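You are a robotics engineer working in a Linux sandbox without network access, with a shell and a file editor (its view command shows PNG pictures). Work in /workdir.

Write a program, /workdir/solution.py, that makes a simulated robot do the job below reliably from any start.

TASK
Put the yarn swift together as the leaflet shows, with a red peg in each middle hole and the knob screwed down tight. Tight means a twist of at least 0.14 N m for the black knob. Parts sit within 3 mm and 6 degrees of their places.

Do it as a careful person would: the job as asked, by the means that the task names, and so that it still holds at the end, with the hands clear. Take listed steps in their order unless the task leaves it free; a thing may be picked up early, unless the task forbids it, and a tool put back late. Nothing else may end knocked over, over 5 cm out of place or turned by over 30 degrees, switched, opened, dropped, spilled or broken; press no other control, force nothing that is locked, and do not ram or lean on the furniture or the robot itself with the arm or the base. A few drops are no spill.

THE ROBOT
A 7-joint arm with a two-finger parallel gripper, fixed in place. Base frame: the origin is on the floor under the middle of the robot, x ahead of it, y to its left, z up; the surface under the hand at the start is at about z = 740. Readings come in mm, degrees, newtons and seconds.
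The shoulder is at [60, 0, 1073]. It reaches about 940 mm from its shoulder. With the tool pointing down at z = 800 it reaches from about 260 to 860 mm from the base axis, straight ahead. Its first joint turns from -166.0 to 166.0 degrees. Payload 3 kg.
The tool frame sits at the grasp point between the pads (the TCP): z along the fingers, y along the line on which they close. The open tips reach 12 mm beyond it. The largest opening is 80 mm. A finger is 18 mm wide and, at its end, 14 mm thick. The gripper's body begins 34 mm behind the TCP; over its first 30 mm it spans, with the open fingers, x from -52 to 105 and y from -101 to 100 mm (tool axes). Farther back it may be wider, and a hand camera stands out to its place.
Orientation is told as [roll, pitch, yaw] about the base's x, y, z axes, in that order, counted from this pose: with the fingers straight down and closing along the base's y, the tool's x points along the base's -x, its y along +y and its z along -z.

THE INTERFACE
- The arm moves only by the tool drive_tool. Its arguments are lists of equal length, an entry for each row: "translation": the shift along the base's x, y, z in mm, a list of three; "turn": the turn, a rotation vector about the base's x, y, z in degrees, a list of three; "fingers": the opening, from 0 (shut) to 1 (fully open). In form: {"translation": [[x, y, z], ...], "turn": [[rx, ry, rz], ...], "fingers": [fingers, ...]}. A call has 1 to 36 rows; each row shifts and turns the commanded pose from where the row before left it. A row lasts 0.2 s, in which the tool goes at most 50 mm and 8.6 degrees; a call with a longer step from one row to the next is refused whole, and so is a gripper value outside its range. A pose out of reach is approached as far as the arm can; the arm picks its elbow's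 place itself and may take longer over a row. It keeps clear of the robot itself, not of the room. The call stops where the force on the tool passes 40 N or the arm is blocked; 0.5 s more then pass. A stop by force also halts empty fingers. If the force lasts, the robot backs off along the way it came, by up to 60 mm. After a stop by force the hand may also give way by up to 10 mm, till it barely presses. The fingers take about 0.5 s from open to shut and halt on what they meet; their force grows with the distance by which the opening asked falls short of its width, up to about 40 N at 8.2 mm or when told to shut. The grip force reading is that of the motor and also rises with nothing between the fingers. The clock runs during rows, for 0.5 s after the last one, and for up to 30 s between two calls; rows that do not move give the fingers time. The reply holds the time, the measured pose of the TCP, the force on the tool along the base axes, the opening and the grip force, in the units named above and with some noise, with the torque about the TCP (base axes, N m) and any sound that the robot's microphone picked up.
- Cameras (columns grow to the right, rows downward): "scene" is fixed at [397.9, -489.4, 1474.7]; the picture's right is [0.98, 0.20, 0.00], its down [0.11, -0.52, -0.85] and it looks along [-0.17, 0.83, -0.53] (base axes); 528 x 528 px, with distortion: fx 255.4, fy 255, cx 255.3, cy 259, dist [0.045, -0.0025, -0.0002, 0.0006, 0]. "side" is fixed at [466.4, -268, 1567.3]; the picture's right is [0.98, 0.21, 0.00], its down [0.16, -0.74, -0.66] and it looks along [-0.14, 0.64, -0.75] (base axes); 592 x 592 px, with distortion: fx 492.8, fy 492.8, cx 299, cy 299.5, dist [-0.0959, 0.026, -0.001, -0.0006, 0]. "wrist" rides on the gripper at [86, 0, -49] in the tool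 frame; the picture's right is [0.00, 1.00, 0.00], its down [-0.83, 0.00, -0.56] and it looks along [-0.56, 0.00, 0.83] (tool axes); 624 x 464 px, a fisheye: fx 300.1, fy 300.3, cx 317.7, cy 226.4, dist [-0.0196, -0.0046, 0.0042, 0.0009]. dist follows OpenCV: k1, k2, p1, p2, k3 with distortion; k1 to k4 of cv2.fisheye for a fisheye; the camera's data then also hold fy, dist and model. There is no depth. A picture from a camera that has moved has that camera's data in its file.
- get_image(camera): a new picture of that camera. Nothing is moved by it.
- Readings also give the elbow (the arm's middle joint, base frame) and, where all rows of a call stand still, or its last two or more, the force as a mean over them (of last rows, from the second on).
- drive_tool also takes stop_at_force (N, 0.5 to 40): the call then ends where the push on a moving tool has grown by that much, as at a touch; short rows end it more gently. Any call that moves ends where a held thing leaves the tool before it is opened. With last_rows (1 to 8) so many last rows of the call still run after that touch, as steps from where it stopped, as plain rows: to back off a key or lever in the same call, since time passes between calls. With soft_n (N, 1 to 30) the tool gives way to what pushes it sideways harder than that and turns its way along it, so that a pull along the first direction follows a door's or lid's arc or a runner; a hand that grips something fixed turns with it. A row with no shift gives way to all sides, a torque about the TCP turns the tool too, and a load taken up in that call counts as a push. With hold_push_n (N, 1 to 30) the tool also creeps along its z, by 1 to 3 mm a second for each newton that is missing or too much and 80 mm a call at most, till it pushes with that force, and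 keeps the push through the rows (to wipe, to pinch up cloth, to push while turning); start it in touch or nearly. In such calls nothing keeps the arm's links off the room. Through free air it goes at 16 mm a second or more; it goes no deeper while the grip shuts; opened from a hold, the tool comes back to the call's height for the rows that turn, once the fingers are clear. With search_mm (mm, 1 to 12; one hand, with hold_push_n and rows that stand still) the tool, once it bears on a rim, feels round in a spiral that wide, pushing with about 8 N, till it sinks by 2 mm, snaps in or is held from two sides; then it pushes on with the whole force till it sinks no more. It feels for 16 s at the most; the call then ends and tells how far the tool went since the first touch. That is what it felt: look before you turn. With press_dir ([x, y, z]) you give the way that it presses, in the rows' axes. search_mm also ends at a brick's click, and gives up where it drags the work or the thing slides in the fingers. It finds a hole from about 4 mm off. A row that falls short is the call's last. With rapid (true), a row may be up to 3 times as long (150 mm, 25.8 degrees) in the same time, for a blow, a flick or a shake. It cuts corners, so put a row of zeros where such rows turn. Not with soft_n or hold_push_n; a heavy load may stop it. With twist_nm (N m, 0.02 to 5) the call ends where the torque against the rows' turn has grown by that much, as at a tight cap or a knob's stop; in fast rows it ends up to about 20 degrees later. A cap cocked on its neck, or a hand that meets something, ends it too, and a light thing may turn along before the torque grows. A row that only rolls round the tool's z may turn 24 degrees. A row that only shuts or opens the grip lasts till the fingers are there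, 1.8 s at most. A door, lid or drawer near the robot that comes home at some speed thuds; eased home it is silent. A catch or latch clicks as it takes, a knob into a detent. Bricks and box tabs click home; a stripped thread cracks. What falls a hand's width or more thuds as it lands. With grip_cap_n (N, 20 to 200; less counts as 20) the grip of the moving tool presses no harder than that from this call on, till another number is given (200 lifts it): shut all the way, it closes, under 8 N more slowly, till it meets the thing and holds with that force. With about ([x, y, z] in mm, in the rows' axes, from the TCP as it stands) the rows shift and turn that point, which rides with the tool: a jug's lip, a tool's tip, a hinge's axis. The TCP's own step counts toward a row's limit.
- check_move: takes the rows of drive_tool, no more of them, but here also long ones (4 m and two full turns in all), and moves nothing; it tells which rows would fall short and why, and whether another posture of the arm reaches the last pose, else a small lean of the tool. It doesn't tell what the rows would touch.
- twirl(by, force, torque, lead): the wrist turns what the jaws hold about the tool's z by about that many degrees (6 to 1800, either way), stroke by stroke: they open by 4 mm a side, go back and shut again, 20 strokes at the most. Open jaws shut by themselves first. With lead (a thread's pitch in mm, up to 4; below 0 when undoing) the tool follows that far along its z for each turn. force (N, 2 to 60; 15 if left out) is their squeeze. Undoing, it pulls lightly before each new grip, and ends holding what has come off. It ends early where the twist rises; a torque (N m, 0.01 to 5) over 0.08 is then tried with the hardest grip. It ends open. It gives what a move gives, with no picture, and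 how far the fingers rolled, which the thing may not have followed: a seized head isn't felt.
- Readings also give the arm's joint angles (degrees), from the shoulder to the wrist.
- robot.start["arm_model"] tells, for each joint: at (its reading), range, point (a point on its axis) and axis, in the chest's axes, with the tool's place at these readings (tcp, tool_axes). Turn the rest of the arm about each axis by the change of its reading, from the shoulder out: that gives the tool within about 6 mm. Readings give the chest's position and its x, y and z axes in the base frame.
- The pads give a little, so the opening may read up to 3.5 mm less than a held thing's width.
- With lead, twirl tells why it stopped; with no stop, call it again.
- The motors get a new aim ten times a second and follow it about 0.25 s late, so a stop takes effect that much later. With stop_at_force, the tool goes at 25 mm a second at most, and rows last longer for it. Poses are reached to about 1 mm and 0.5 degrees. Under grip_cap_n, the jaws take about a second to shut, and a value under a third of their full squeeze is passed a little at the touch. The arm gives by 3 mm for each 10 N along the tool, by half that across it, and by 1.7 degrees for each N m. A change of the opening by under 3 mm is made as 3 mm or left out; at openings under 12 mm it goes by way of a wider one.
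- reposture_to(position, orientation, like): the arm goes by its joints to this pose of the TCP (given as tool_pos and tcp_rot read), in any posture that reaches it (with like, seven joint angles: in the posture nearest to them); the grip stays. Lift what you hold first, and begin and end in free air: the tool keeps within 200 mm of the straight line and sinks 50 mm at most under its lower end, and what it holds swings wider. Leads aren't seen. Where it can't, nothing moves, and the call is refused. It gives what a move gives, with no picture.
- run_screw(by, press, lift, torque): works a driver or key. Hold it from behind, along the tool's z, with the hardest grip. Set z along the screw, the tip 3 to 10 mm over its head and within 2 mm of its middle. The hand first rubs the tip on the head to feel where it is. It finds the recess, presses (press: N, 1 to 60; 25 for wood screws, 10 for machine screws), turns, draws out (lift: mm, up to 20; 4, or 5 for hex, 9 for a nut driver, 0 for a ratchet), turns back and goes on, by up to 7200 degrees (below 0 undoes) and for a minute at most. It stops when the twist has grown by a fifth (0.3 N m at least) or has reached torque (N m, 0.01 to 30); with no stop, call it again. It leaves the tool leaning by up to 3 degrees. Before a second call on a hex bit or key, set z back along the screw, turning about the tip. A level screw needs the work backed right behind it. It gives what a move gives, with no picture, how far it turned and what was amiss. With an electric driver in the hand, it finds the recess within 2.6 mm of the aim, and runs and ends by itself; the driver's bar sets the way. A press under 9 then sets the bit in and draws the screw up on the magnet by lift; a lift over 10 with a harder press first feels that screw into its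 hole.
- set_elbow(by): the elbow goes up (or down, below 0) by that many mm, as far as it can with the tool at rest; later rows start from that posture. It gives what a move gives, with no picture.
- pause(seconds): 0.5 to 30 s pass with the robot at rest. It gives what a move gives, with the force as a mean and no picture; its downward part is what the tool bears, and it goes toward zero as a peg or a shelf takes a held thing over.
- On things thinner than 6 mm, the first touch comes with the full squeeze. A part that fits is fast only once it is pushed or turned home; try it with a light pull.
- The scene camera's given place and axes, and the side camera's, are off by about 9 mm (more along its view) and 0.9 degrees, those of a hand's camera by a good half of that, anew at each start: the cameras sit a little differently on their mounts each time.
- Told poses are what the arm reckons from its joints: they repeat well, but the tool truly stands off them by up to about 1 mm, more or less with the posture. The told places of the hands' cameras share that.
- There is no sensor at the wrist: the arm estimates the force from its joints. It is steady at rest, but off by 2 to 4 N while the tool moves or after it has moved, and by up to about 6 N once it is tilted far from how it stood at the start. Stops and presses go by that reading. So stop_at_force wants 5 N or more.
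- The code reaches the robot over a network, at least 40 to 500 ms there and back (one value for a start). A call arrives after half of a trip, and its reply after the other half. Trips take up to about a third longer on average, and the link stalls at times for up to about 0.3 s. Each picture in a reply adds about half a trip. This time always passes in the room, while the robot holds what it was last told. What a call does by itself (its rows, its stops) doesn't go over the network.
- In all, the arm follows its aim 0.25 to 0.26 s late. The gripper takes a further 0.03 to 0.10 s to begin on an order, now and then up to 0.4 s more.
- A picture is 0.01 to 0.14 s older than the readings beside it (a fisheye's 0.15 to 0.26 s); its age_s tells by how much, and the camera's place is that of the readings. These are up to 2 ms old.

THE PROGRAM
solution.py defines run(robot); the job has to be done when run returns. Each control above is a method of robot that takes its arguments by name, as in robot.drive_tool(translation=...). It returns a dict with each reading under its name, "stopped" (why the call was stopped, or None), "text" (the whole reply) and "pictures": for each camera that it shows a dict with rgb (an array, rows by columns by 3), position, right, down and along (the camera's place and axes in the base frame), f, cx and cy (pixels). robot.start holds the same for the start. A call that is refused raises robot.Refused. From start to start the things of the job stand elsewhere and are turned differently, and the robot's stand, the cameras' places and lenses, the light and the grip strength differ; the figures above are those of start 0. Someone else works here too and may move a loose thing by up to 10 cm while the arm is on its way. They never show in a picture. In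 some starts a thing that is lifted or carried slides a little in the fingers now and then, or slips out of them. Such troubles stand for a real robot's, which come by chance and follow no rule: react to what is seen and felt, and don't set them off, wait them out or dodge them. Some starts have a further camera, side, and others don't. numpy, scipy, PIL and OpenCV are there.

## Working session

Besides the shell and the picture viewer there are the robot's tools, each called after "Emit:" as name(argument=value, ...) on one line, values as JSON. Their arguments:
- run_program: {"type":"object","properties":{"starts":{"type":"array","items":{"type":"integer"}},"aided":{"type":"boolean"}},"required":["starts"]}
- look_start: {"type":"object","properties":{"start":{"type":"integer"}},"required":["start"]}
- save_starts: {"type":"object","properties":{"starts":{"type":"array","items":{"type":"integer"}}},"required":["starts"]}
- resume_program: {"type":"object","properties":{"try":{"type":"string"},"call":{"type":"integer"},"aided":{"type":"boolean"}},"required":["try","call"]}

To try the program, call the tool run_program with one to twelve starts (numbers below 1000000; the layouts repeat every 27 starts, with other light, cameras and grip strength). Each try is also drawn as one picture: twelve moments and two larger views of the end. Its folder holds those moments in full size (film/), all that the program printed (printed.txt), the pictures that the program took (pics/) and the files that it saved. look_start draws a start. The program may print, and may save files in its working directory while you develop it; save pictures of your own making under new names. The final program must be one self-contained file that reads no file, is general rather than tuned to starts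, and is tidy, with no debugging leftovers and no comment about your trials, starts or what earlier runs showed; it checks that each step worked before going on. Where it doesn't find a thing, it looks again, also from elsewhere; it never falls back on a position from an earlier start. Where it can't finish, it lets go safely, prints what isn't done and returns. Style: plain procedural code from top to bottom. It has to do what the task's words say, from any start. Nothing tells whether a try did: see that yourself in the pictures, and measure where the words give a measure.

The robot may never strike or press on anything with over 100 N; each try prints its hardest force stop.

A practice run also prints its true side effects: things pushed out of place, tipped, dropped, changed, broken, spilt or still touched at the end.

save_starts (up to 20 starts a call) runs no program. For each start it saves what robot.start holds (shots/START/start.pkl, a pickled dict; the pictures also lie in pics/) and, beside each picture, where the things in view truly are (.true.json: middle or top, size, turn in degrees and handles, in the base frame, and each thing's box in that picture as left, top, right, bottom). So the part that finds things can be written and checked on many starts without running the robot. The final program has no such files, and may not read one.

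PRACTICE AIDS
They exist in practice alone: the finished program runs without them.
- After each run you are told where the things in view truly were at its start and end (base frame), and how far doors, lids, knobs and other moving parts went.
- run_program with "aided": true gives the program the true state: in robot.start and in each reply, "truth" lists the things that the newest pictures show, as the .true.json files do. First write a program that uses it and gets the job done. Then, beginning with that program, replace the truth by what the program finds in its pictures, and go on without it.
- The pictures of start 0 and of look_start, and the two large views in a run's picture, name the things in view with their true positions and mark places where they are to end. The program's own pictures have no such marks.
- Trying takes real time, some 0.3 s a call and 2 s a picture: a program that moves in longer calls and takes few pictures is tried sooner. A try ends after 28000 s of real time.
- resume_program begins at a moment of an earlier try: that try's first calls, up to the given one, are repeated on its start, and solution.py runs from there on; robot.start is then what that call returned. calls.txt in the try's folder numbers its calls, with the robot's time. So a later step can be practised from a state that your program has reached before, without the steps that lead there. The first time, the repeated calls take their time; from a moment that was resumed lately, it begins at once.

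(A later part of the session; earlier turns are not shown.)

```bash
cd /workdir; mkdir -p dev view; cat > dev/sum.py <<'E'
import pickle, json, glob, os, numpy as np
for s in range(40):
    d=pickle.load(open(f'shots/{s}/start.pkl','rb'))
    th={}
    for f in sorted(glob.glob(f'shots/{s}/pics/*.true.json')):
        for t in json.load(open(f))['things']:
            th[(t['name'],tuple(t['centre']))]=t
    if s==0:
        for k,v in d.items():
            print(k, v if k!='pictures' else {c:{a:(b if a!='rgb' else b.shape) for a,b in p.items()} for c,p in v.items()})
    print(s,d['tool_pos'],d['tcp_rot'],list(d['pictures']), d['chest position'] if 'chest position' in d else '')
    for k,t in th.items():
        if t['name']!='red peg' or 0: print('    ',t['name'],t['centre'],t['size'],t['yaw'],t['tilt'], 'r=%.0f az=%.0f'%(np.hypot(t['centre'][0]-60,t['centre'][1]),np.degrees(np.arctan2(t['centre'][1],t['centre'][0]-60))))
E
python3 dev/sum.py
```

```text
stopped None
text clock: 0.0
tool_pos: [348.9, 367.0, 1082.2]
tcp_rot: [0.0, -0.1, -0.1]
wrist_force: [0.0, 0.0, 0.0]
wrist_torque: [0.0, 0.0, 0.0]
finger_gap: 80.1
finger_force: 0.0
joint angles: [50.7, -14.3, 1.0, 132.7, 0.2, 61.5, 51.7]
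elbow: [60.1, 1.9, 1399.9]
chest position: [-0.1, 0.1, 1072.9]
chest axes: [[1.0, 0.0, 0.0], [0.0, 1.0, 0.0], [0.0, 0.0, 1.0]]
clock 0.0
tool_pos [348.9, 367.0, 1082.2]
tcp_rot [0.0, -0.1, -0.1]
wrist_force [0.0, 0.0, 0.0]
wrist_torque [0.0, 0.0, 0.0]
finger_gap 80.1
finger_force 0.0
joint angles [50.7, -14.3, 1.0, 132.7, 0.2, 61.5, 51.7]
elbow [60.1, 1.9, 1399.9]
chest position [-0.1, 0.1, 1072.9]
chest axes [[1.0, 0.0, 0.0], [0.0, 1.0, 0.0], [0.0, 0.0, 1.0]]
pictures {'scene': {'position': array([ 397.9, -489.4, 1474.7]), 'right': array([0.9798, 0.2001, 0.    ]), 'down': array([ 0.1065, -0.5216, -0.8465]), 'along': array([-0.1694,  0.8294, -0.5323]), 'f': 255.4, 'cx': 255.3, 'cy': 259.0, 'fy': 255.0, 'dist': array([ 0.045 , -0.0025, -0.0002,  0.0006,  0.    ]), 'model': 'radial', 'age_s': 0.085, 'rgb': (528, 528, 3)}, 'wrist': {'position': array([ 263. ,  367.5, 1130.9]), 'right': array([1.2e-03, 1.0e+00, 5.0e-04]), 'down': array([ 0.827 , -0.0013,  0.5622]), 'along': array([ 5.622e-01, -4.000e-04, -8.270e-01]), 'f': 300.1, 'cx': 317.7, 'cy': 226.4, 'fy': 300.3, 'dist': array([-0.0196, -0.0046,  0.0042,  0.0009]), 'model': 'fisheye', 'age_s': 0.207, 'rgb': (464, 624, 3)}, 'side': {'position': array([ 466.4, -268. , 1567.3]), 'right': array([0.9784, 0.2066, 0.    ]), 'down': array([ 0.1554, -0.7359, -0.659 ]), 'along': array([-0.1361,  0.6448, -0.7521]), 'f': 492.8, 'cx': 299.0, 'cy': 299.5, 'fy': 492.8, 'dist': array([-0.0959,  0.026 , -0.001 , -0.0006,  0.    ]), 'model': 'radial', 'age_s': 0.106, 'rgb': (592, 592, 3)}}
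arm_model {'at': [50.73, -14.28, 1.01, 132.73, 0.24, 61.52, 51.66], 'range': [[-164.0, 164.0], [-99.0, 99.0], [-164.0, 164.0], [6.0, 174.0], [-164.0, 164.0], [-33.0, 179.0], [-209.0, 119.0]], 'point': [[60.0, 0.0, 0.0], [60.0, 0.0, 0.0], [10.7, -60.4, 306.2], [60.1, 2.5, 326.6], [294.1, 298.0, 216.2], [294.1, 298.0, 216.2], [348.8, 367.0, 109.2]], 'axis': [[0.0, 0.0, 1.0], [-0.7742, 0.633, 0.0], [-0.1561, -0.191, 0.9691], [-0.7849, 0.6196, -0.0044], [0.5464, 0.6888, -0.4764], [-0.7837, 0.6212, -0.0007], [0.0009, 0.0001, -1.0]], 'slides': [False, False, False, False, False, False, False], 'tcp': [348.9, 367.0, 9.2], 'tool_axes': [[-1.0, 0.0011, -0.0009], [0.0011, 1.0, 0.0001], [0.0009, 0.0001, -1.0]]}
0 [348.9, 367.0, 1082.2] [0.0, -0.1, -0.1] ['scene', 'wrist', 'side'] [-0.1, 0.1, 1072.9]
     swift foot [425.0, 527.0, 781.0] [140.0, 140.0, 81.0] -67.0 0 r=641 az=55
     brass collar [296.0, 423.0, 747.0] [36.0, 36.0, 14.0] 20.0 0 r=484 az=61
     dark lower arm [58.0, 621.0, 750.0] [410.0, 30.0, 20.0] -28.0 0 r=621 az=90
     pale upper arm [465.0, 198.0, 750.0] [410.0, 30.0, 20.0] -38.0 0 r=451 az=26
     black knob [286.0, 597.0, 755.0] [33.0, 33.0, 30.0] -119.0 0 r=638 az=69
     peg block [638.0, 319.0, 749.0] [200.0, 60.0, 18.0] -7.0 0 r=660 az=29
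1 [182.6, 520.1, 1007.8] [0.0, 0.0, 0.0] ['scene', 'wrist', 'side'] [-0.2, 0.1, 1073.0]
     swift foot [454.0, 612.0, 781.0] [140.0, 140.0, 81.0] -69.0 0 r=728 az=57
     brass collar [282.0, 589.0, 747.0] [36.0, 36.0, 14.0] 49.0 0 r=629 az=69
     dark lower arm [242.0, 512.0, 750.0] [410.0, 30.0, 20.0] -45.0 0 r=543 az=70
     pale upper arm [556.0, 213.0, 750.0] [410.0, 30.0, 20.0] 124.0 0 r=540 az=23
     black knob [210.0, 439.0, 755.0] [33.0, 33.0, 30.0] -176.0 0 r=464 az=71
2 [1.7, 539.7, 998.9] [-0.1, 0.1, -0.1] ['scene', 'wrist', 'side'] [-0.0, -0.0, 1072.9]
     swift foot [541.0, 521.0, 781.0] [140.0, 140.0, 81.0] -130.0 0 r=709 az=47
     brass collar [130.0, 499.0, 747.0] [36.0, 36.0, 14.0] -17.0 0 r=504 az=82
     dark lower arm [179.0, 601.0, 750.0] [410.0, 30.0, 20.0] 125.0 0 r=613 az=79
     pale upper arm [654.0, 132.0, 750.0] [410.0, 30.0, 20.0] -50.0 0 r=608 az=13
     black knob [257.0, 697.0, 755.0] [33.0, 33.0, 30.0] -8.0 0 r=724 az=74
3 [415.8, 249.2, 1010.2] [0.0, 0.1, 0.0] ['scene', 'wrist', 'side'] [-0.1, 0.1, 1072.9]
     swift foot [463.0, 571.0, 781.0] [140.0, 140.0, 81.0] 61.0 0 r=699 az=55
     brass collar [384.0, 365.0, 747.0] [36.0, 36.0, 14.0] -79.0 0 r=488 az=48
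     dark lower arm [302.0, 327.0, 750.0] [410.0, 30.0, 20.0] -51.0 0 r=407 az=53
     pale upper arm [666.0, 79.0, 750.0] [410.0, 30.0, 20.0] 118.0 0 r=611 az=7
     black knob [302.0, 504.0, 755.0] [33.0, 33.0, 30.0] 178.0 0 r=559 az=64
4 [404.3, 127.2, 1019.1] [0.0, 0.0, 0.0] ['scene', 'wrist', 'side'] [0.2, 0.2, 1073.1]
     swift foot [462.0, 454.0, 781.0] [140.0, 140.0, 81.0] 156.0 0 r=606 az=48
     brass collar [235.0, 381.0, 747.0] [36.0, 36.0, 14.0] 147.0 0 r=419 az=65
     dark lower arm [245.0, 466.0, 750.0] [410.0, 30.0, 20.0] -47.0 0 r=501 az=68
     pale upper arm [590.0, 135.0, 750.0] [410.0, 30.0, 20.0] -59.0 0 r=547 az=14
     black knob [307.0, 743.0, 755.0] [33.0, 33.0, 30.0] -3.0 0 r=783 az=72
5 [441.6, 313.1, 1011.0] [0.0, 0.0, 0.0] ['scene', 'wrist', 'side'] [-0.1, 0.0, 1073.0]
     swift foot [514.0, 620.0, 781.0] [140.0, 140.0, 81.0] 22.0 0 r=768 az=54
     brass collar [358.0, 455.0, 747.0] [36.0, 36.0, 14.0] 55.0 0 r=544 az=57
     dark lower arm [251.0, 472.0, 750.0] [410.0, 30.0, 20.0] -46.0 0 r=509 az=68
     pale upper arm [703.0, 177.0, 750.0] [410.0, 30.0, 20.0] 134.0 0 r=667 az=15
     black knob [469.0, 343.0, 755.0] [33.0, 33.0, 30.0] 130.0 0 r=534 az=40
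6 [127.7, 356.2, 1066.4] [-0.1, -0.1, 0.0] ['scene', 'wrist', 'side'] [-0.0, -0.2, 1072.9]
     swift foot [576.0, 374.0, 781.0] [140.0, 140.0, 81.0] 66.0 0 r=637 az=36
     brass collar [476.0, 528.0, 747.0] [36.0, 36.0, 14.0] -139.0 0 r=672 az=52
     dark lower arm [387.0, 697.0, 750.0] [410.0, 30.0, 20.0] 41.0 0 r=770 az=65
     pale upper arm [593.0, 84.0, 750.0] [410.0, 30.0, 20.0] -47.0 0 r=540 az=9
     black knob [326.0, 358.0, 755.0] [33.0, 33.0, 30.0] 15.0 0 r=446 az=53
7 [365.4, 319.2, 1054.3] [0.0, 0.0, 0.1] ['scene', 'wrist', 'side'] [-0.0, 0.1, 1073.0]
     swift foot [811.0, -19.0, 781.0] [140.0, 140.0, 81.0] 108.0 0 r=751 az=-1
     brass collar [651.0, 86.0, 747.0] [36.0, 36.0, 14.0] 20.0 0 r=597 az=8
     dark lower arm [580.0, 151.0, 750.0] [410.0, 30.0, 20.0] -92.0 0 r=541 az=16
     pale upper arm [512.0, -188.0, 750.0] [410.0, 30.0, 20.0] -90.0 0 r=490 az=-23
     black knob [893.0, 263.0, 755.0] [33.0, 33.0, 30.0] -30.0 0 r=874 az=18
8 [148.9, 494.9, 1006.6] [0.0, 0.0, 0.0] ['scene', 'wrist', 'side'] [-0.0, -0.1, 1073.0]
     swift foot [470.0, 498.0, 781.0] [140.0, 140.0, 81.0] -157.0 0 r=645 az=51
     brass collar [393.0, 606.0, 747.0] [36.0, 36.0, 14.0] 28.0 0 r=691 az=61
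     dark lower arm [350.0, 694.0, 750.0] [410.0, 30.0, 20.0] -135.0 0 r=752 az=67
     pale upper arm [542.0, 137.0, 750.0] [410.0, 30.0, 20.0] -60.0 0 r=501 az=16
     black knob [296.0, 403.0, 755.0] [33.0, 33.0, 30.0] 40.0 0 r=467 az=60
9 [479.8, -72.1, 1011.5] [0.0, 0.0, 0.0] ['scene', 'wrist', 'side'] [0.0, 0.1, 1073.1]
     swift foot [649.0, 348.0, 781.0] [140.0, 140.0, 81.0] -165.0 0 r=684 az=31
     brass collar [342.0, 510.0, 747.0] [36.0, 36.0, 14.0] 62.0 0 r=583 az=61
     dark lower arm [327.0, 407.0, 750.0] [410.0, 30.0, 20.0] 131.0 0 r=487 az=57
     pale upper arm [602.0, 38.0, 750.0] [410.0, 30.0, 20.0] -41.0 0 r=543 az=4
     black knob [410.0, 538.0, 755.0] [33.0, 33.0, 30.0] 139.0 0 r=642 az=57
10 [438.6, 41.4, 999.9] [0.0, -0.1, -0.1] ['scene', 'wrist', 'side'] [0.0, -0.0, 1072.8]
     swift foot [652.0, 365.0, 781.0] [140.0, 140.0, 81.0] -98.0 0 r=695 az=32
     brass collar [400.0, 488.0, 747.0] [36.0, 36.0, 14.0] 90.0 0 r=595 az=55
     dark lower arm [479.0, 409.0, 750.0] [410.0, 30.0, 20.0] -134.0 0 r=586 az=44
     pale upper arm [708.0, 35.0, 750.0] [410.0, 30.0, 20.0] 133.0 0 r=649 az=3
     black knob [436.0, 257.0, 755.0] [33.0, 33.0, 30.0] -53.0 0 r=455 az=34
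11 [178.6, 385.7, 998.7] [0.0, 0.0, 0.1] ['scene', 'wrist', 'side'] [0.1, 0.0, 1073.0]
     swift foot [578.0, 573.0, 781.0] [140.0, 140.0, 81.0] -76.0 0 r=772 az=48
     brass collar [176.0, 760.0, 747.0] [36.0, 36.0, 14.0] 17.0 0 r=769 az=81
     dark lower arm [272.0, 545.0, 750.0] [410.0, 30.0, 20.0] 134.0 0 r=585 az=69
     pale upper arm [663.0, 139.0, 750.0] [410.0, 30.0, 20.0] 156.0 0 r=619 az=13
     black knob [357.0, 615.0, 755.0] [33.0, 33.0, 30.0] -168.0 0 r=683 az=64
12 [453.4, 326.1, 1077.9] [0.0, 0.0, 0.0] ['scene', 'wrist', 'side'] [-0.0, -0.2, 1073.0]
     swift foot [498.0, 523.0, 781.0] [140.0, 140.0, 81.0] 115.0 0 r=682 az=50
     brass collar [249.0, 411.0, 747.0] [36.0, 36.0, 14.0] -16.0 0 r=452 az=65
     dark lower arm [255.0, 488.0, 750.0] [410.0, 30.0, 20.0] -44.0 0 r=526 az=68
     pale upper arm [653.0, 172.0, 750.0] [410.0, 30.0, 20.0] 108.0 0 r=617 az=16
     black knob [315.0, 522.0, 755.0] [33.0, 33.0, 30.0] -147.0 0 r=581 az=64
     peg block [731.0, 349.0, 749.0] [200.0, 60.0, 18.0] -58.0 0 r=756 az=27
13 [404.9, -43.0, 1021.8] [0.0, 0.0, 0.0] ['scene', 'wrist', 'side'] [-0.0, 0.1, 1072.9]
     swift foot [622.0, -103.0, 781.0] [140.0, 140.0, 81.0] -30.0 0 r=571 az=-10
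     brass collar [578.0, 34.0, 747.0] [36.0, 36.0, 14.0] 79.0 0 r=519 az=4
     dark lower arm [446.0, 14.0, 750.0] [410.0, 30.0, 20.0] -88.0 0 r=386 az=2
     pale upper arm [475.0, -546.0, 750.0] [410.0, 30.0, 20.0] -113.0 0 r=686 az=-53
     black knob [381.0, 82.0, 755.0] [33.0, 33.0, 30.0] 161.0 0 r=331 az=14
14 [428.9, 337.1, 988.2] [0.0, 0.0, 0.1] ['scene', 'wrist', 'side'] [0.1, -0.0, 1073.1]
     swift foot [397.0, 487.0, 781.0] [140.0, 140.0, 81.0] -137.0 0 r=592 az=55
     brass collar [496.0, 424.0, 747.0] [36.0, 36.0, 14.0] 144.0 0 r=608 az=44
     dark lower arm [162.0, 445.0, 750.0] [410.0, 30.0, 20.0] -39.0 0 r=457 az=77
     pale upper arm [569.0, 128.0, 750.0] [410.0, 30.0, 20.0] -45.0 0 r=525 az=14
     black knob [373.0, 661.0, 755.0] [33.0, 33.0, 30.0] -115.0 0 r=731 az=65
     peg block [698.0, 242.0, 749.0] [200.0, 60.0, 18.0] -16.0 0 r=682 az=21
     leaflet [727.0, 528.0, 873.0] [420.0, 193.0, 265.0] -43.0 0 r=851 az=38
15 [405.1, 244.7, 1032.1] [0.0, 0.0, 0.0] ['scene', 'wrist', 'side'] [0.0, -0.2, 1072.8]
     swift foot [421.0, 412.0, 781.0] [140.0, 140.0, 81.0] 134.0 0 r=548 az=49
     brass collar [198.0, 522.0, 747.0] [36.0, 36.0, 14.0] 6.0 0 r=540 az=75
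     dark lower arm [233.0, 721.0, 750.0] [410.0, 30.0, 20.0] -151.0 0 r=741 az=77
     pale upper arm [512.0, 154.0, 750.0] [410.0, 30.0, 20.0] 136.0 0 r=478 az=19
     black knob [508.0, 630.0, 755.0] [33.0, 33.0, 30.0] -50.0 0 r=773 az=55
     peg block [715.0, 318.0, 749.0] [200.0, 60.0, 18.0] -72.0 0 r=728 az=26
16 [492.6, -102.1, 1078.1] [0.0, 0.0, 0.0] ['scene', 'wrist', 'side'] [-0.0, -0.1, 1073.1]
     swift foot [656.0, 333.0, 781.0] [140.0, 140.0, 81.0] -15.0 0 r=683 az=29
     brass collar [343.0, 417.0, 747.0] [36.0, 36.0, 14.0] -140.0 0 r=504 az=56
     dark lower arm [296.0, 582.0, 750.0] [410.0, 30.0, 20.0] 135.0 0 r=628 az=68
     pale upper arm [561.0, 123.0, 750.0] [410.0, 30.0, 20.0] 134.0 0 r=516 az=14
     black knob [495.0, 642.0, 755.0] [33.0, 33.0, 30.0] -174.0 0 r=775 az=56
17 [396.9, 104.3, 1069.3] [0.0, 0.1, 0.0] ['scene', 'wrist', 'side'] [0.1, 0.0, 1072.9]
     swift foot [504.0, 328.0, 781.0] [140.0, 140.0, 81.0] 149.0 0 r=552 az=36
     brass collar [355.0, 427.0, 747.0] [36.0, 36.0, 14.0] 169.0 0 r=519 az=55
     dark lower arm [264.0, 325.0, 750.0] [410.0, 30.0, 20.0] -48.0 0 r=384 az=58
     pale upper arm [639.0, 190.0, 750.0] [410.0, 30.0, 20.0] -136.0 0 r=609 az=18
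     black knob [464.0, 580.0, 755.0] [33.0, 33.0, 30.0] 82.0 0 r=707 az=55
18 [41.4, 472.1, 1064.5] [0.0, 0.0, 0.0] ['scene', 'wrist', 'side'] [-0.0, 0.0, 1073.0]
     swift foot [629.0, 570.0, 781.0] [140.0, 140.0, 81.0] 4.0 0 r=805 az=45
     brass collar [307.0, 770.0, 747.0] [36.0, 36.0, 14.0] -29.0 0 r=809 az=72
     dark lower arm [260.0, 584.0, 750.0] [410.0, 30.0, 20.0] -39.0 0 r=617 az=71
     pale upper arm [580.0, 251.0, 750.0] [410.0, 30.0, 20.0] -50.0 0 r=577 az=26
     black knob [372.0, 722.0, 755.0] [33.0, 33.0, 30.0] 82.0 0 r=787 az=67
19 [382.9, 226.2, 1055.6] [-0.1, 0.0, 0.1] ['scene', 'wrist', 'side'] [-0.0, -0.1, 1073.1]
     swift foot [486.0, 464.0, 781.0] [140.0, 140.0, 81.0] 59.0 0 r=630 az=47
     brass collar [127.0, 731.0, 747.0] [36.0, 36.0, 14.0] -16.0 0 r=734 az=85
     dark lower arm [315.0, 393.0, 750.0] [410.0, 30.0, 20.0] 126.0 0 r=468 az=57
     pale upper arm [577.0, 54.0, 750.0] [410.0, 30.0, 20.0] -57.0 0 r=520 az=6
     black knob [189.0, 624.0, 755.0] [33.0, 33.0, 30.0] -124.0 0 r=637 az=78
20 [408.2, 353.3, 993.2] [0.0, 0.0, 0.1] ['scene', 'wrist', 'side'] [-0.0, 0.1, 1073.1]
     swift foot [537.0, 513.0, 781.0] [140.0, 140.0, 81.0] -8.0 0 r=700 az=47
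     brass collar [359.0, 578.0, 747.0] [36.0, 36.0, 14.0] -109.0 0 r=651 az=63
     dark lower arm [384.0, 822.0, 750.0] [410.0, 30.0, 20.0] 42.0 0 r=884 az=68
     pale upper arm [736.0, 340.0, 750.0] [410.0, 30.0, 20.0] -125.0 0 r=757 az=27
     black knob [257.0, 559.0, 755.0] [33.0, 33.0, 30.0] 106.0 0 r=593 az=71
21 [209.2, 317.1, 1022.2] [0.0, 0.0, 0.0] ['scene', 'wrist', 'side'] [0.0, 0.2, 1073.0]
     swift foot [606.0, 513.0, 781.0] [140.0, 140.0, 81.0] -164.0 0 r=749 az=43
     brass collar [439.0, 553.0, 747.0] [36.0, 36.0, 14.0] -8.0 0 r=670 az=56
     dark lower arm [333.0, 505.0, 750.0] [410.0, 30.0, 20.0] -38.0 0 r=574 az=62
     pale upper arm [651.0, 204.0, 750.0] [410.0, 30.0, 20.0] -34.0 0 r=625 az=19
     black knob [338.0, 831.0, 755.0] [33.0, 33.0, 30.0] -73.0 0 r=876 az=72
22 [429.5, 57.6, 991.4] [-0.1, 0.0, 0.0] ['scene', 'wrist', 'side'] [-0.2, 0.0, 1073.2]
     swift foot [631.0, 522.0, 781.0] [140.0, 140.0, 81.0] -97.0 0 r=774 az=42
     brass collar [549.0, 386.0, 747.0] [36.0, 36.0, 14.0] 75.0 0 r=623 az=38
     dark lower arm [196.0, 592.0, 750.0] [410.0, 30.0, 20.0] 142.0 0 r=607 az=77
     pale upper arm [716.0, 157.0, 750.0] [410.0, 30.0, 20.0] 130.0 0 r=675 az=13
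     black knob [251.0, 671.0, 755.0] [33.0, 33.0, 30.0] 21.0 0 r=698 az=74
23 [348.3, 437.3, 1079.4] [0.0, 0.1, -0.1] ['scene', 'wrist', 'side'] [-0.0, -0.1, 1073.2]
     swift foot [319.0, 496.0, 781.0] [140.0, 140.0, 81.0] 46.0 0 r=560 az=62
     brass collar [387.0, 615.0, 747.0] [36.0, 36.0, 14.0] -74.0 0 r=697 az=62
     dark lower arm [423.0, 418.0, 750.0] [410.0, 30.0, 20.0] -131.0 0 r=554 az=49
     pale upper arm [513.0, 125.0, 750.0] [410.0, 30.0, 20.0] 151.0 0 r=470 az=15
     black knob [350.0, 699.0, 755.0] [33.0, 33.0, 30.0] -142.0 0 r=757 az=67
24 [383.9, -51.8, 1075.3] [-0.1, 0.1, 0.3] ['scene', 'wrist', 'side'] [0.0, 0.0, 1073.0]
     swift foot [677.0, 438.0, 781.0] [140.0, 140.0, 81.0] -160.0 0 r=757 az=35
     brass collar [458.0, 533.0, 747.0] [36.0, 36.0, 14.0] -77.0 0 r=665 az=53
     dark lower arm [279.0, 465.0, 750.0] [410.0, 30.0, 20.0] -44.0 0 r=514 az=65
     pale upper arm [590.0, 131.0, 750.0] [410.0, 30.0, 20.0] -50.0 0 r=546 az=14
     black knob [418.0, 613.0, 755.0] [33.0, 33.0, 30.0] -154.0 0 r=710 az=60
25 [464.5, 173.4, 1057.7] [0.0, 0.0, 0.1] ['scene', 'wrist', 'side'] [-0.1, -0.2, 1072.9]
     swift foot [666.0, 387.0, 781.0] [140.0, 140.0, 81.0] -122.0 0 r=719 az=33
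     brass collar [480.0, 636.0, 747.0] [36.0, 36.0, 14.0] -41.0 0 r=762 az=57
     dark lower arm [361.0, 399.0, 750.0] [410.0, 30.0, 20.0] -36.0 0 r=500 az=53
     pale upper arm [660.0, 87.0, 750.0] [410.0, 30.0, 20.0] 137.0 0 r=606 az=8
     black knob [501.0, 507.0, 755.0] [33.0, 33.0, 30.0] -129.0 0 r=672 az=49
     peg block [759.0, 159.0, 749.0] [200.0, 60.0, 18.0] -47.0 0 r=717 az=13
26 [415.6, 250.5, 992.3] [0.0, 0.0, -0.1] ['scene', 'wrist', 'side'] [0.1, -0.1, 1072.9]
     swift foot [560.0, 507.0, 781.0] [140.0, 140.0, 81.0] 58.0 0 r=712 az=45
     brass collar [426.0, 636.0, 747.0] [36.0, 36.0, 14.0] -170.0 0 r=734 az=60
     dark lower arm [282.0, 408.0, 750.0] [410.0, 30.0, 20.0] -46.0 0 r=464 az=61
     pale upper arm [622.0, 326.0, 750.0] [410.0, 30.0, 20.0] -128.0 0 r=650 az=30
     black knob [241.0, 566.0, 755.0] [33.0, 33.0, 30.0] -180.0 0 r=594 az=72
     peg block [689.0, 160.0, 749.0] [200.0, 60.0, 18.0] -80.0 0 r=649 az=14
27 [409.5, 381.4, 1018.5] [0.0, 0.0, 0.0] ['scene', 'wrist', 'side'] [0.0, 0.0, 1073.0]
     swift foot [425.0, 527.0, 781.0] [140.0, 140.0, 81.0] -67.0 0 r=641 az=55
     brass collar [296.0, 423.0, 747.0] [36.0, 36.0, 14.0] 20.0 0 r=484 az=61
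     dark lower arm [58.0, 621.0, 750.0] [410.0, 30.0, 20.0] -28.0 0 r=621 az=90
     pale upper arm [465.0, 198.0, 750.0] [410.0, 30.0, 20.0] -38.0 0 r=451 az=26
     black knob [286.0, 597.0, 755.0] [33.0, 33.0, 30.0] -119.0 0 r=638 az=69
     peg block [638.0, 319.0, 749.0] [200.0, 60.0, 18.0] -7.0 0 r=660 az=29
     leaflet [579.0, 729.0, 873.0] [420.0, 193.0, 265.0] -46.0 0 r=895 az=55
28 [366.1, 318.3, 1028.8] [0.0, 0.0, 0.0] ['scene', 'wrist', 'side'] [0.0, -0.2, 1073.0]
     swift foot [454.0, 612.0, 781.0] [140.0, 140.0, 81.0] -69.0 0 r=728 az=57
     brass collar [282.0, 589.0, 747.0] [36.0, 36.0, 14.0] 49.0 0 r=629 az=69
     dark lower arm [242.0, 512.0, 750.0] [410.0, 30.0, 20.0] -45.0 0 r=543 az=70
     pale upper arm [556.0, 213.0, 750.0] [410.0, 30.0, 20.0] 124.0 0 r=540 az=23
     black knob [210.0, 439.0, 755.0] [33.0, 33.0, 30.0] -176.0 0 r=464 az=71
29 [140.2, 509.6, 1076.1] [0.1, 0.0, 0.1] ['scene', 'wrist', 'side'] [-0.2, -0.0, 1073.0]
     swift foot [541.0, 521.0, 781.0] [140.0, 140.0, 81.0] -130.0 0 r=709 az=47
     brass collar [130.0, 499.0, 747.0] [36.0, 36.0, 14.0] -17.0 0 r=504 az=82
     dark lower arm [179.0, 601.0, 750.0] [410.0, 30.0, 20.0] 125.0 0 r=613 az=79
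     pale upper arm [654.0, 131.0, 750.0] [410.0, 30.0, 20.0] -50.0 0 r=608 az=12
     black knob [257.0, 697.0, 755.0] [33.0, 33.0, 30.0] -8.0 0 r=724 az=74
30 [89.6, 479.0, 1074.5] [0.0, 0.1, 0.0] ['scene', 'wrist', 'side'] [0.0, 0.2, 1073.1]
     swift foot [463.0, 571.0, 781.0] [140.0, 140.0, 81.0] 61.0 0 r=699 az=55
     brass collar [384.0, 365.0, 747.0] [36.0, 36.0, 14.0] -79.0 0 r=488 az=48
     dark lower arm [302.0, 327.0, 750.0] [410.0, 30.0, 20.0] -51.0 0 r=407 az=53
     pale upper arm [666.0, 79.0, 750.0] [410.0, 30.0, 20.0] 118.0 0 r=611 az=7
     black knob [302.0, 504.0, 755.0] [33.0, 33.0, 30.0] 178.0 0 r=559 az=64
31 [398.5, 182.3, 1002.1] [0.0, 0.0, 0.0] ['scene', 'wrist', 'side'] [-0.0, -0.0, 1073.0]
     swift foot [462.0, 454.0, 781.0] [140.0, 140.0, 81.0] 156.0 0 r=606 az=48
     brass collar [235.0, 381.0, 747.0] [36.0, 36.0, 14.0] 147.0 0 r=419 az=65
     dark lower arm [245.0, 466.0, 750.0] [410.0, 30.0, 20.0] -47.0 0 r=501 az=68
     pale upper arm [590.0, 135.0, 750.0] [410.0, 30.0, 20.0] -59.0 0 r=547 az=14
     black knob [307.0, 743.0, 755.0] [33.0, 33.0, 30.0] -3.0 0 r=783 az=72
     peg block [705.0, 341.0, 749.0] [200.0, 60.0, 18.0] -53.0 0 r=730 az=28
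32 [462.3, 55.5, 1083.1] [0.0, 0.0, 0.0] ['scene', 'wrist', 'side'] [0.0, 0.0, 1073.0]
     swift foot [514.0, 620.0, 781.0] [140.0, 140.0, 81.0] 22.0 0 r=768 az=54
     brass collar [358.0, 455.0, 747.0] [36.0, 36.0, 14.0] 55.0 0 r=544 az=57
     dark lower arm [251.0, 472.0, 750.0] [410.0, 30.0, 20.0] -46.0 0 r=509 az=68
     pale upper arm [703.0, 177.0, 750.0] [410.0, 30.0, 20.0] 134.0 0 r=667 az=15
     black knob [469.0, 343.0, 755.0] [33.0, 33.0, 30.0] 130.0 0 r=534 az=40
33 [477.8, 85.2, 1072.9] [0.0, 0.0, 0.0] ['scene', 'wrist', 'side'] [-0.0, -0.0, 1073.1]
     swift foot [576.0, 374.0, 781.0] [140.0, 140.0, 81.0] 66.0 0 r=637 az=36
     brass collar [476.0, 528.0, 747.0] [36.0, 36.0, 14.0] -139.0 0 r=672 az=52
     dark lower arm [387.0, 697.0, 750.0] [410.0, 30.0, 20.0] 41.0 0 r=770 az=65
     pale upper arm [593.0, 84.0, 750.0] [410.0, 30.0, 20.0] -47.0 0 r=540 az=9
     black knob [326.0, 358.0, 755.0] [33.0, 33.0, 30.0] 15.0 0 r=446 az=53
     peg block [727.0, 151.0, 749.0] [200.0, 60.0, 18.0] -55.0 0 r=684 az=13
34 [511.4, -8.1, 1037.2] [0.0, 0.0, 0.0] ['scene', 'wrist', 'side'] [-0.1, 0.1, 1073.0]
     swift foot [811.0, -19.0, 781.0] [140.0, 140.0, 81.0] 108.0 0 r=751 az=-1
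     brass collar [651.0, 85.0, 747.0] [36.0, 36.0, 14.0] 20.0 0 r=597 az=8
     dark lower arm [580.0, 151.0, 750.0] [410.0, 30.0, 20.0] -93.0 0 r=541 az=16
     pale upper arm [512.0, -188.0, 750.0] [410.0, 30.0, 20.0] -90.0 0 r=490 az=-23
     black knob [893.0, 263.0, 755.0] [33.0, 33.0, 30.0] -30.0 0 r=874 az=18
     peg block [586.0, -333.0, 749.0] [200.0, 60.0, 18.0] -86.0 0 r=623 az=-32
35 [547.8, 65.0, 1091.6] [0.0, 0.0, 0.1] ['scene', 'wrist', 'side'] [0.1, -0.1, 1073.0]
     swift foot [469.0, 498.0, 781.0] [140.0, 140.0, 81.0] -157.0 0 r=644 az=51
     brass collar [393.0, 606.0, 747.0] [36.0, 36.0, 14.0] 28.0 0 r=691 az=61
     dark lower arm [349.0, 694.0, 750.0] [410.0, 30.0, 20.0] -135.0 0 r=752 az=67
     pale upper arm [542.0, 137.0, 750.0] [410.0, 30.0, 20.0] -60.0 0 r=501 az=16
     black knob [296.0, 403.0, 755.0] [33.0, 33.0, 30.0] 40.0 0 r=467 az=60
     peg block [750.0, 168.0, 749.0] [200.0, 60.0, 18.0] -14.0 0 r=710 az=14
36 [388.1, 133.5, 1089.4] [0.0, 0.0, 0.0] ['scene', 'wrist', 'side'] [-0.2, -0.0, 1073.1]
     swift foot [649.0, 348.0, 781.0] [140.0, 140.0, 81.0] -165.0 0 r=684 az=31
     brass collar [342.0, 510.0, 747.0] [36.0, 36.0, 14.0] 62.0 0 r=583 az=61
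     dark lower arm [327.0, 407.0, 750.0] [410.0, 30.0, 20.0] 131.0 0 r=487 az=57
     pale upper arm [602.0, 38.0, 750.0] [410.0, 30.0, 20.0] -41.0 0 r=543 az=4
     black knob [410.0, 538.0, 755.0] [33.0, 33.0, 30.0] 139.0 0 r=642 az=57
37 [152.3, 437.5, 1031.9] [0.0, 0.0, 0.0] ['scene', 'wrist', 'side'] [0.0, 0.0, 1073.1]
     swift foot [652.0, 365.0, 781.0] [140.0, 140.0, 81.0] -98.0 0 r=695 az=32
     brass collar [400.0, 488.0, 747.0] [36.0, 36.0, 14.0] 90.0 0 r=595 az=55
     dark lower arm [479.0, 409.0, 750.0] [410.0, 30.0, 20.0] -134.0 0 r=586 az=44
     pale upper arm [708.0, 35.0, 750.0] [410.0, 30.0, 20.0] 133.0 0 r=649 az=3
     black knob [435.0, 257.0, 755.0] [33.0, 33.0, 30.0] -53.0 0 r=455 az=34
38 [209.2, 504.5, 1041.9] [0.0, 0.0, 0.0] ['scene', 'wrist', 'side'] [-0.1, -0.1, 1072.8]
     swift foot [578.0, 573.0, 781.0] [140.0, 140.0, 81.0] -76.0 0 r=772 az=48
     brass collar [177.0, 760.0, 747.0] [36.0, 36.0, 14.0] 17.0 0 r=769 az=81
     dark lower arm [272.0, 545.0, 750.0] [410.0, 30.0, 20.0] 134.0 0 r=585 az=69
     pale upper arm [663.0, 138.0, 750.0] [410.0, 30.0, 20.0] 156.0 0 r=619 az=13
     black knob [357.0, 615.0, 755.0] [33.0, 33.0, 30.0] -168.0 0 r=683 az=64
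39 [219.4, 408.4, 1003.3] [0.0, 0.0, 0.1] ['scene', 'wrist', 'side'] [0.1, -0.1, 1072.8]
     swift foot [498.0, 523.0, 781.0] [140.0, 140.0, 81.0] 115.0 0 r=682 az=50
     brass collar [249.0, 411.0, 747.0] [36.0, 36.0, 14.0] -16.0 0 r=452 az=65
     dark lower arm [255.0, 488.0, 750.0] [410.0, 30.0, 20.0] -44.0 0 r=526 az=68
     pale upper arm [652.0, 172.0, 750.0] [410.0, 30.0, 20.0] 108.0 0 r=616 az=16
     black knob [315.0, 522.0, 755.0] [33.0, 33.0, 30.0] -147.0 0 r=581 az=64
```

```bash
cd /workdir; cat > dev/mont.py <<'E'
import cv2, numpy as np, sys
def mont(files, cols, out, w=None, labels=None):
    ims=[]
    for i,f in enumerate(files):
        im=cv2.imread(f) if isinstance(f,str) else f.copy()
        if im is None: im=np.zeros((100,100,3),np.uint8)
        if w: im=cv2.resize(im,(w,int(im.shape[0]*w/im.shape[1])),interpolation=cv2.INTER_AREA if w<im.shape[1] else cv2.INTER_CUBIC)
        if labels: cv2.putText(im,str(labels[i]),(4,18),0,0.6,(0,0,255),2)
        ims.append(im)
    H=max(i.shape[0] for i in ims); W=max(i.shape[1] for i in ims)
    rows=(len(ims)+cols-1)//cols
    M=np.zeros((rows*H,cols*W,3),np.uint8)
    for i,im in enumerate(ims):
        M[i//cols*H:i//cols*H+im.shape[0], i%cols*W:i%cols*W+im.shape[1]]=im
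    cv2.imwrite(out,M)
if __name__=='__main__':
    mont(sys.argv[4:],int(sys.argv[2]),sys.argv[1],int(sys.argv[3]) or None,[f.split('/')[-1][:-4] for f in sys.argv[4:]])
E
python3 - <<'E'
import sys; sys.path.insert(0,'dev')
from mont import mont
mont([f'shots/{s}/pics/000_side.png' for s in range(12)],4,'view/side0.png',480,list(range(12)))
mont([f'shots/{s}/pics/000_side.png' for s in range(12,27)],5,'view/side1.png',400,list(range(12,27)))
mont([f'shots/{s}/pics/000_wrist.png' for s in range(12)],3,'view/wrist0.png',624,list(range(12)))
mont([f'shots/{s}/pics/000_scene.png' for s in range(12)],4,'view/scene0.png',480,list(range(12)))
E
```

```text
(no output)
```

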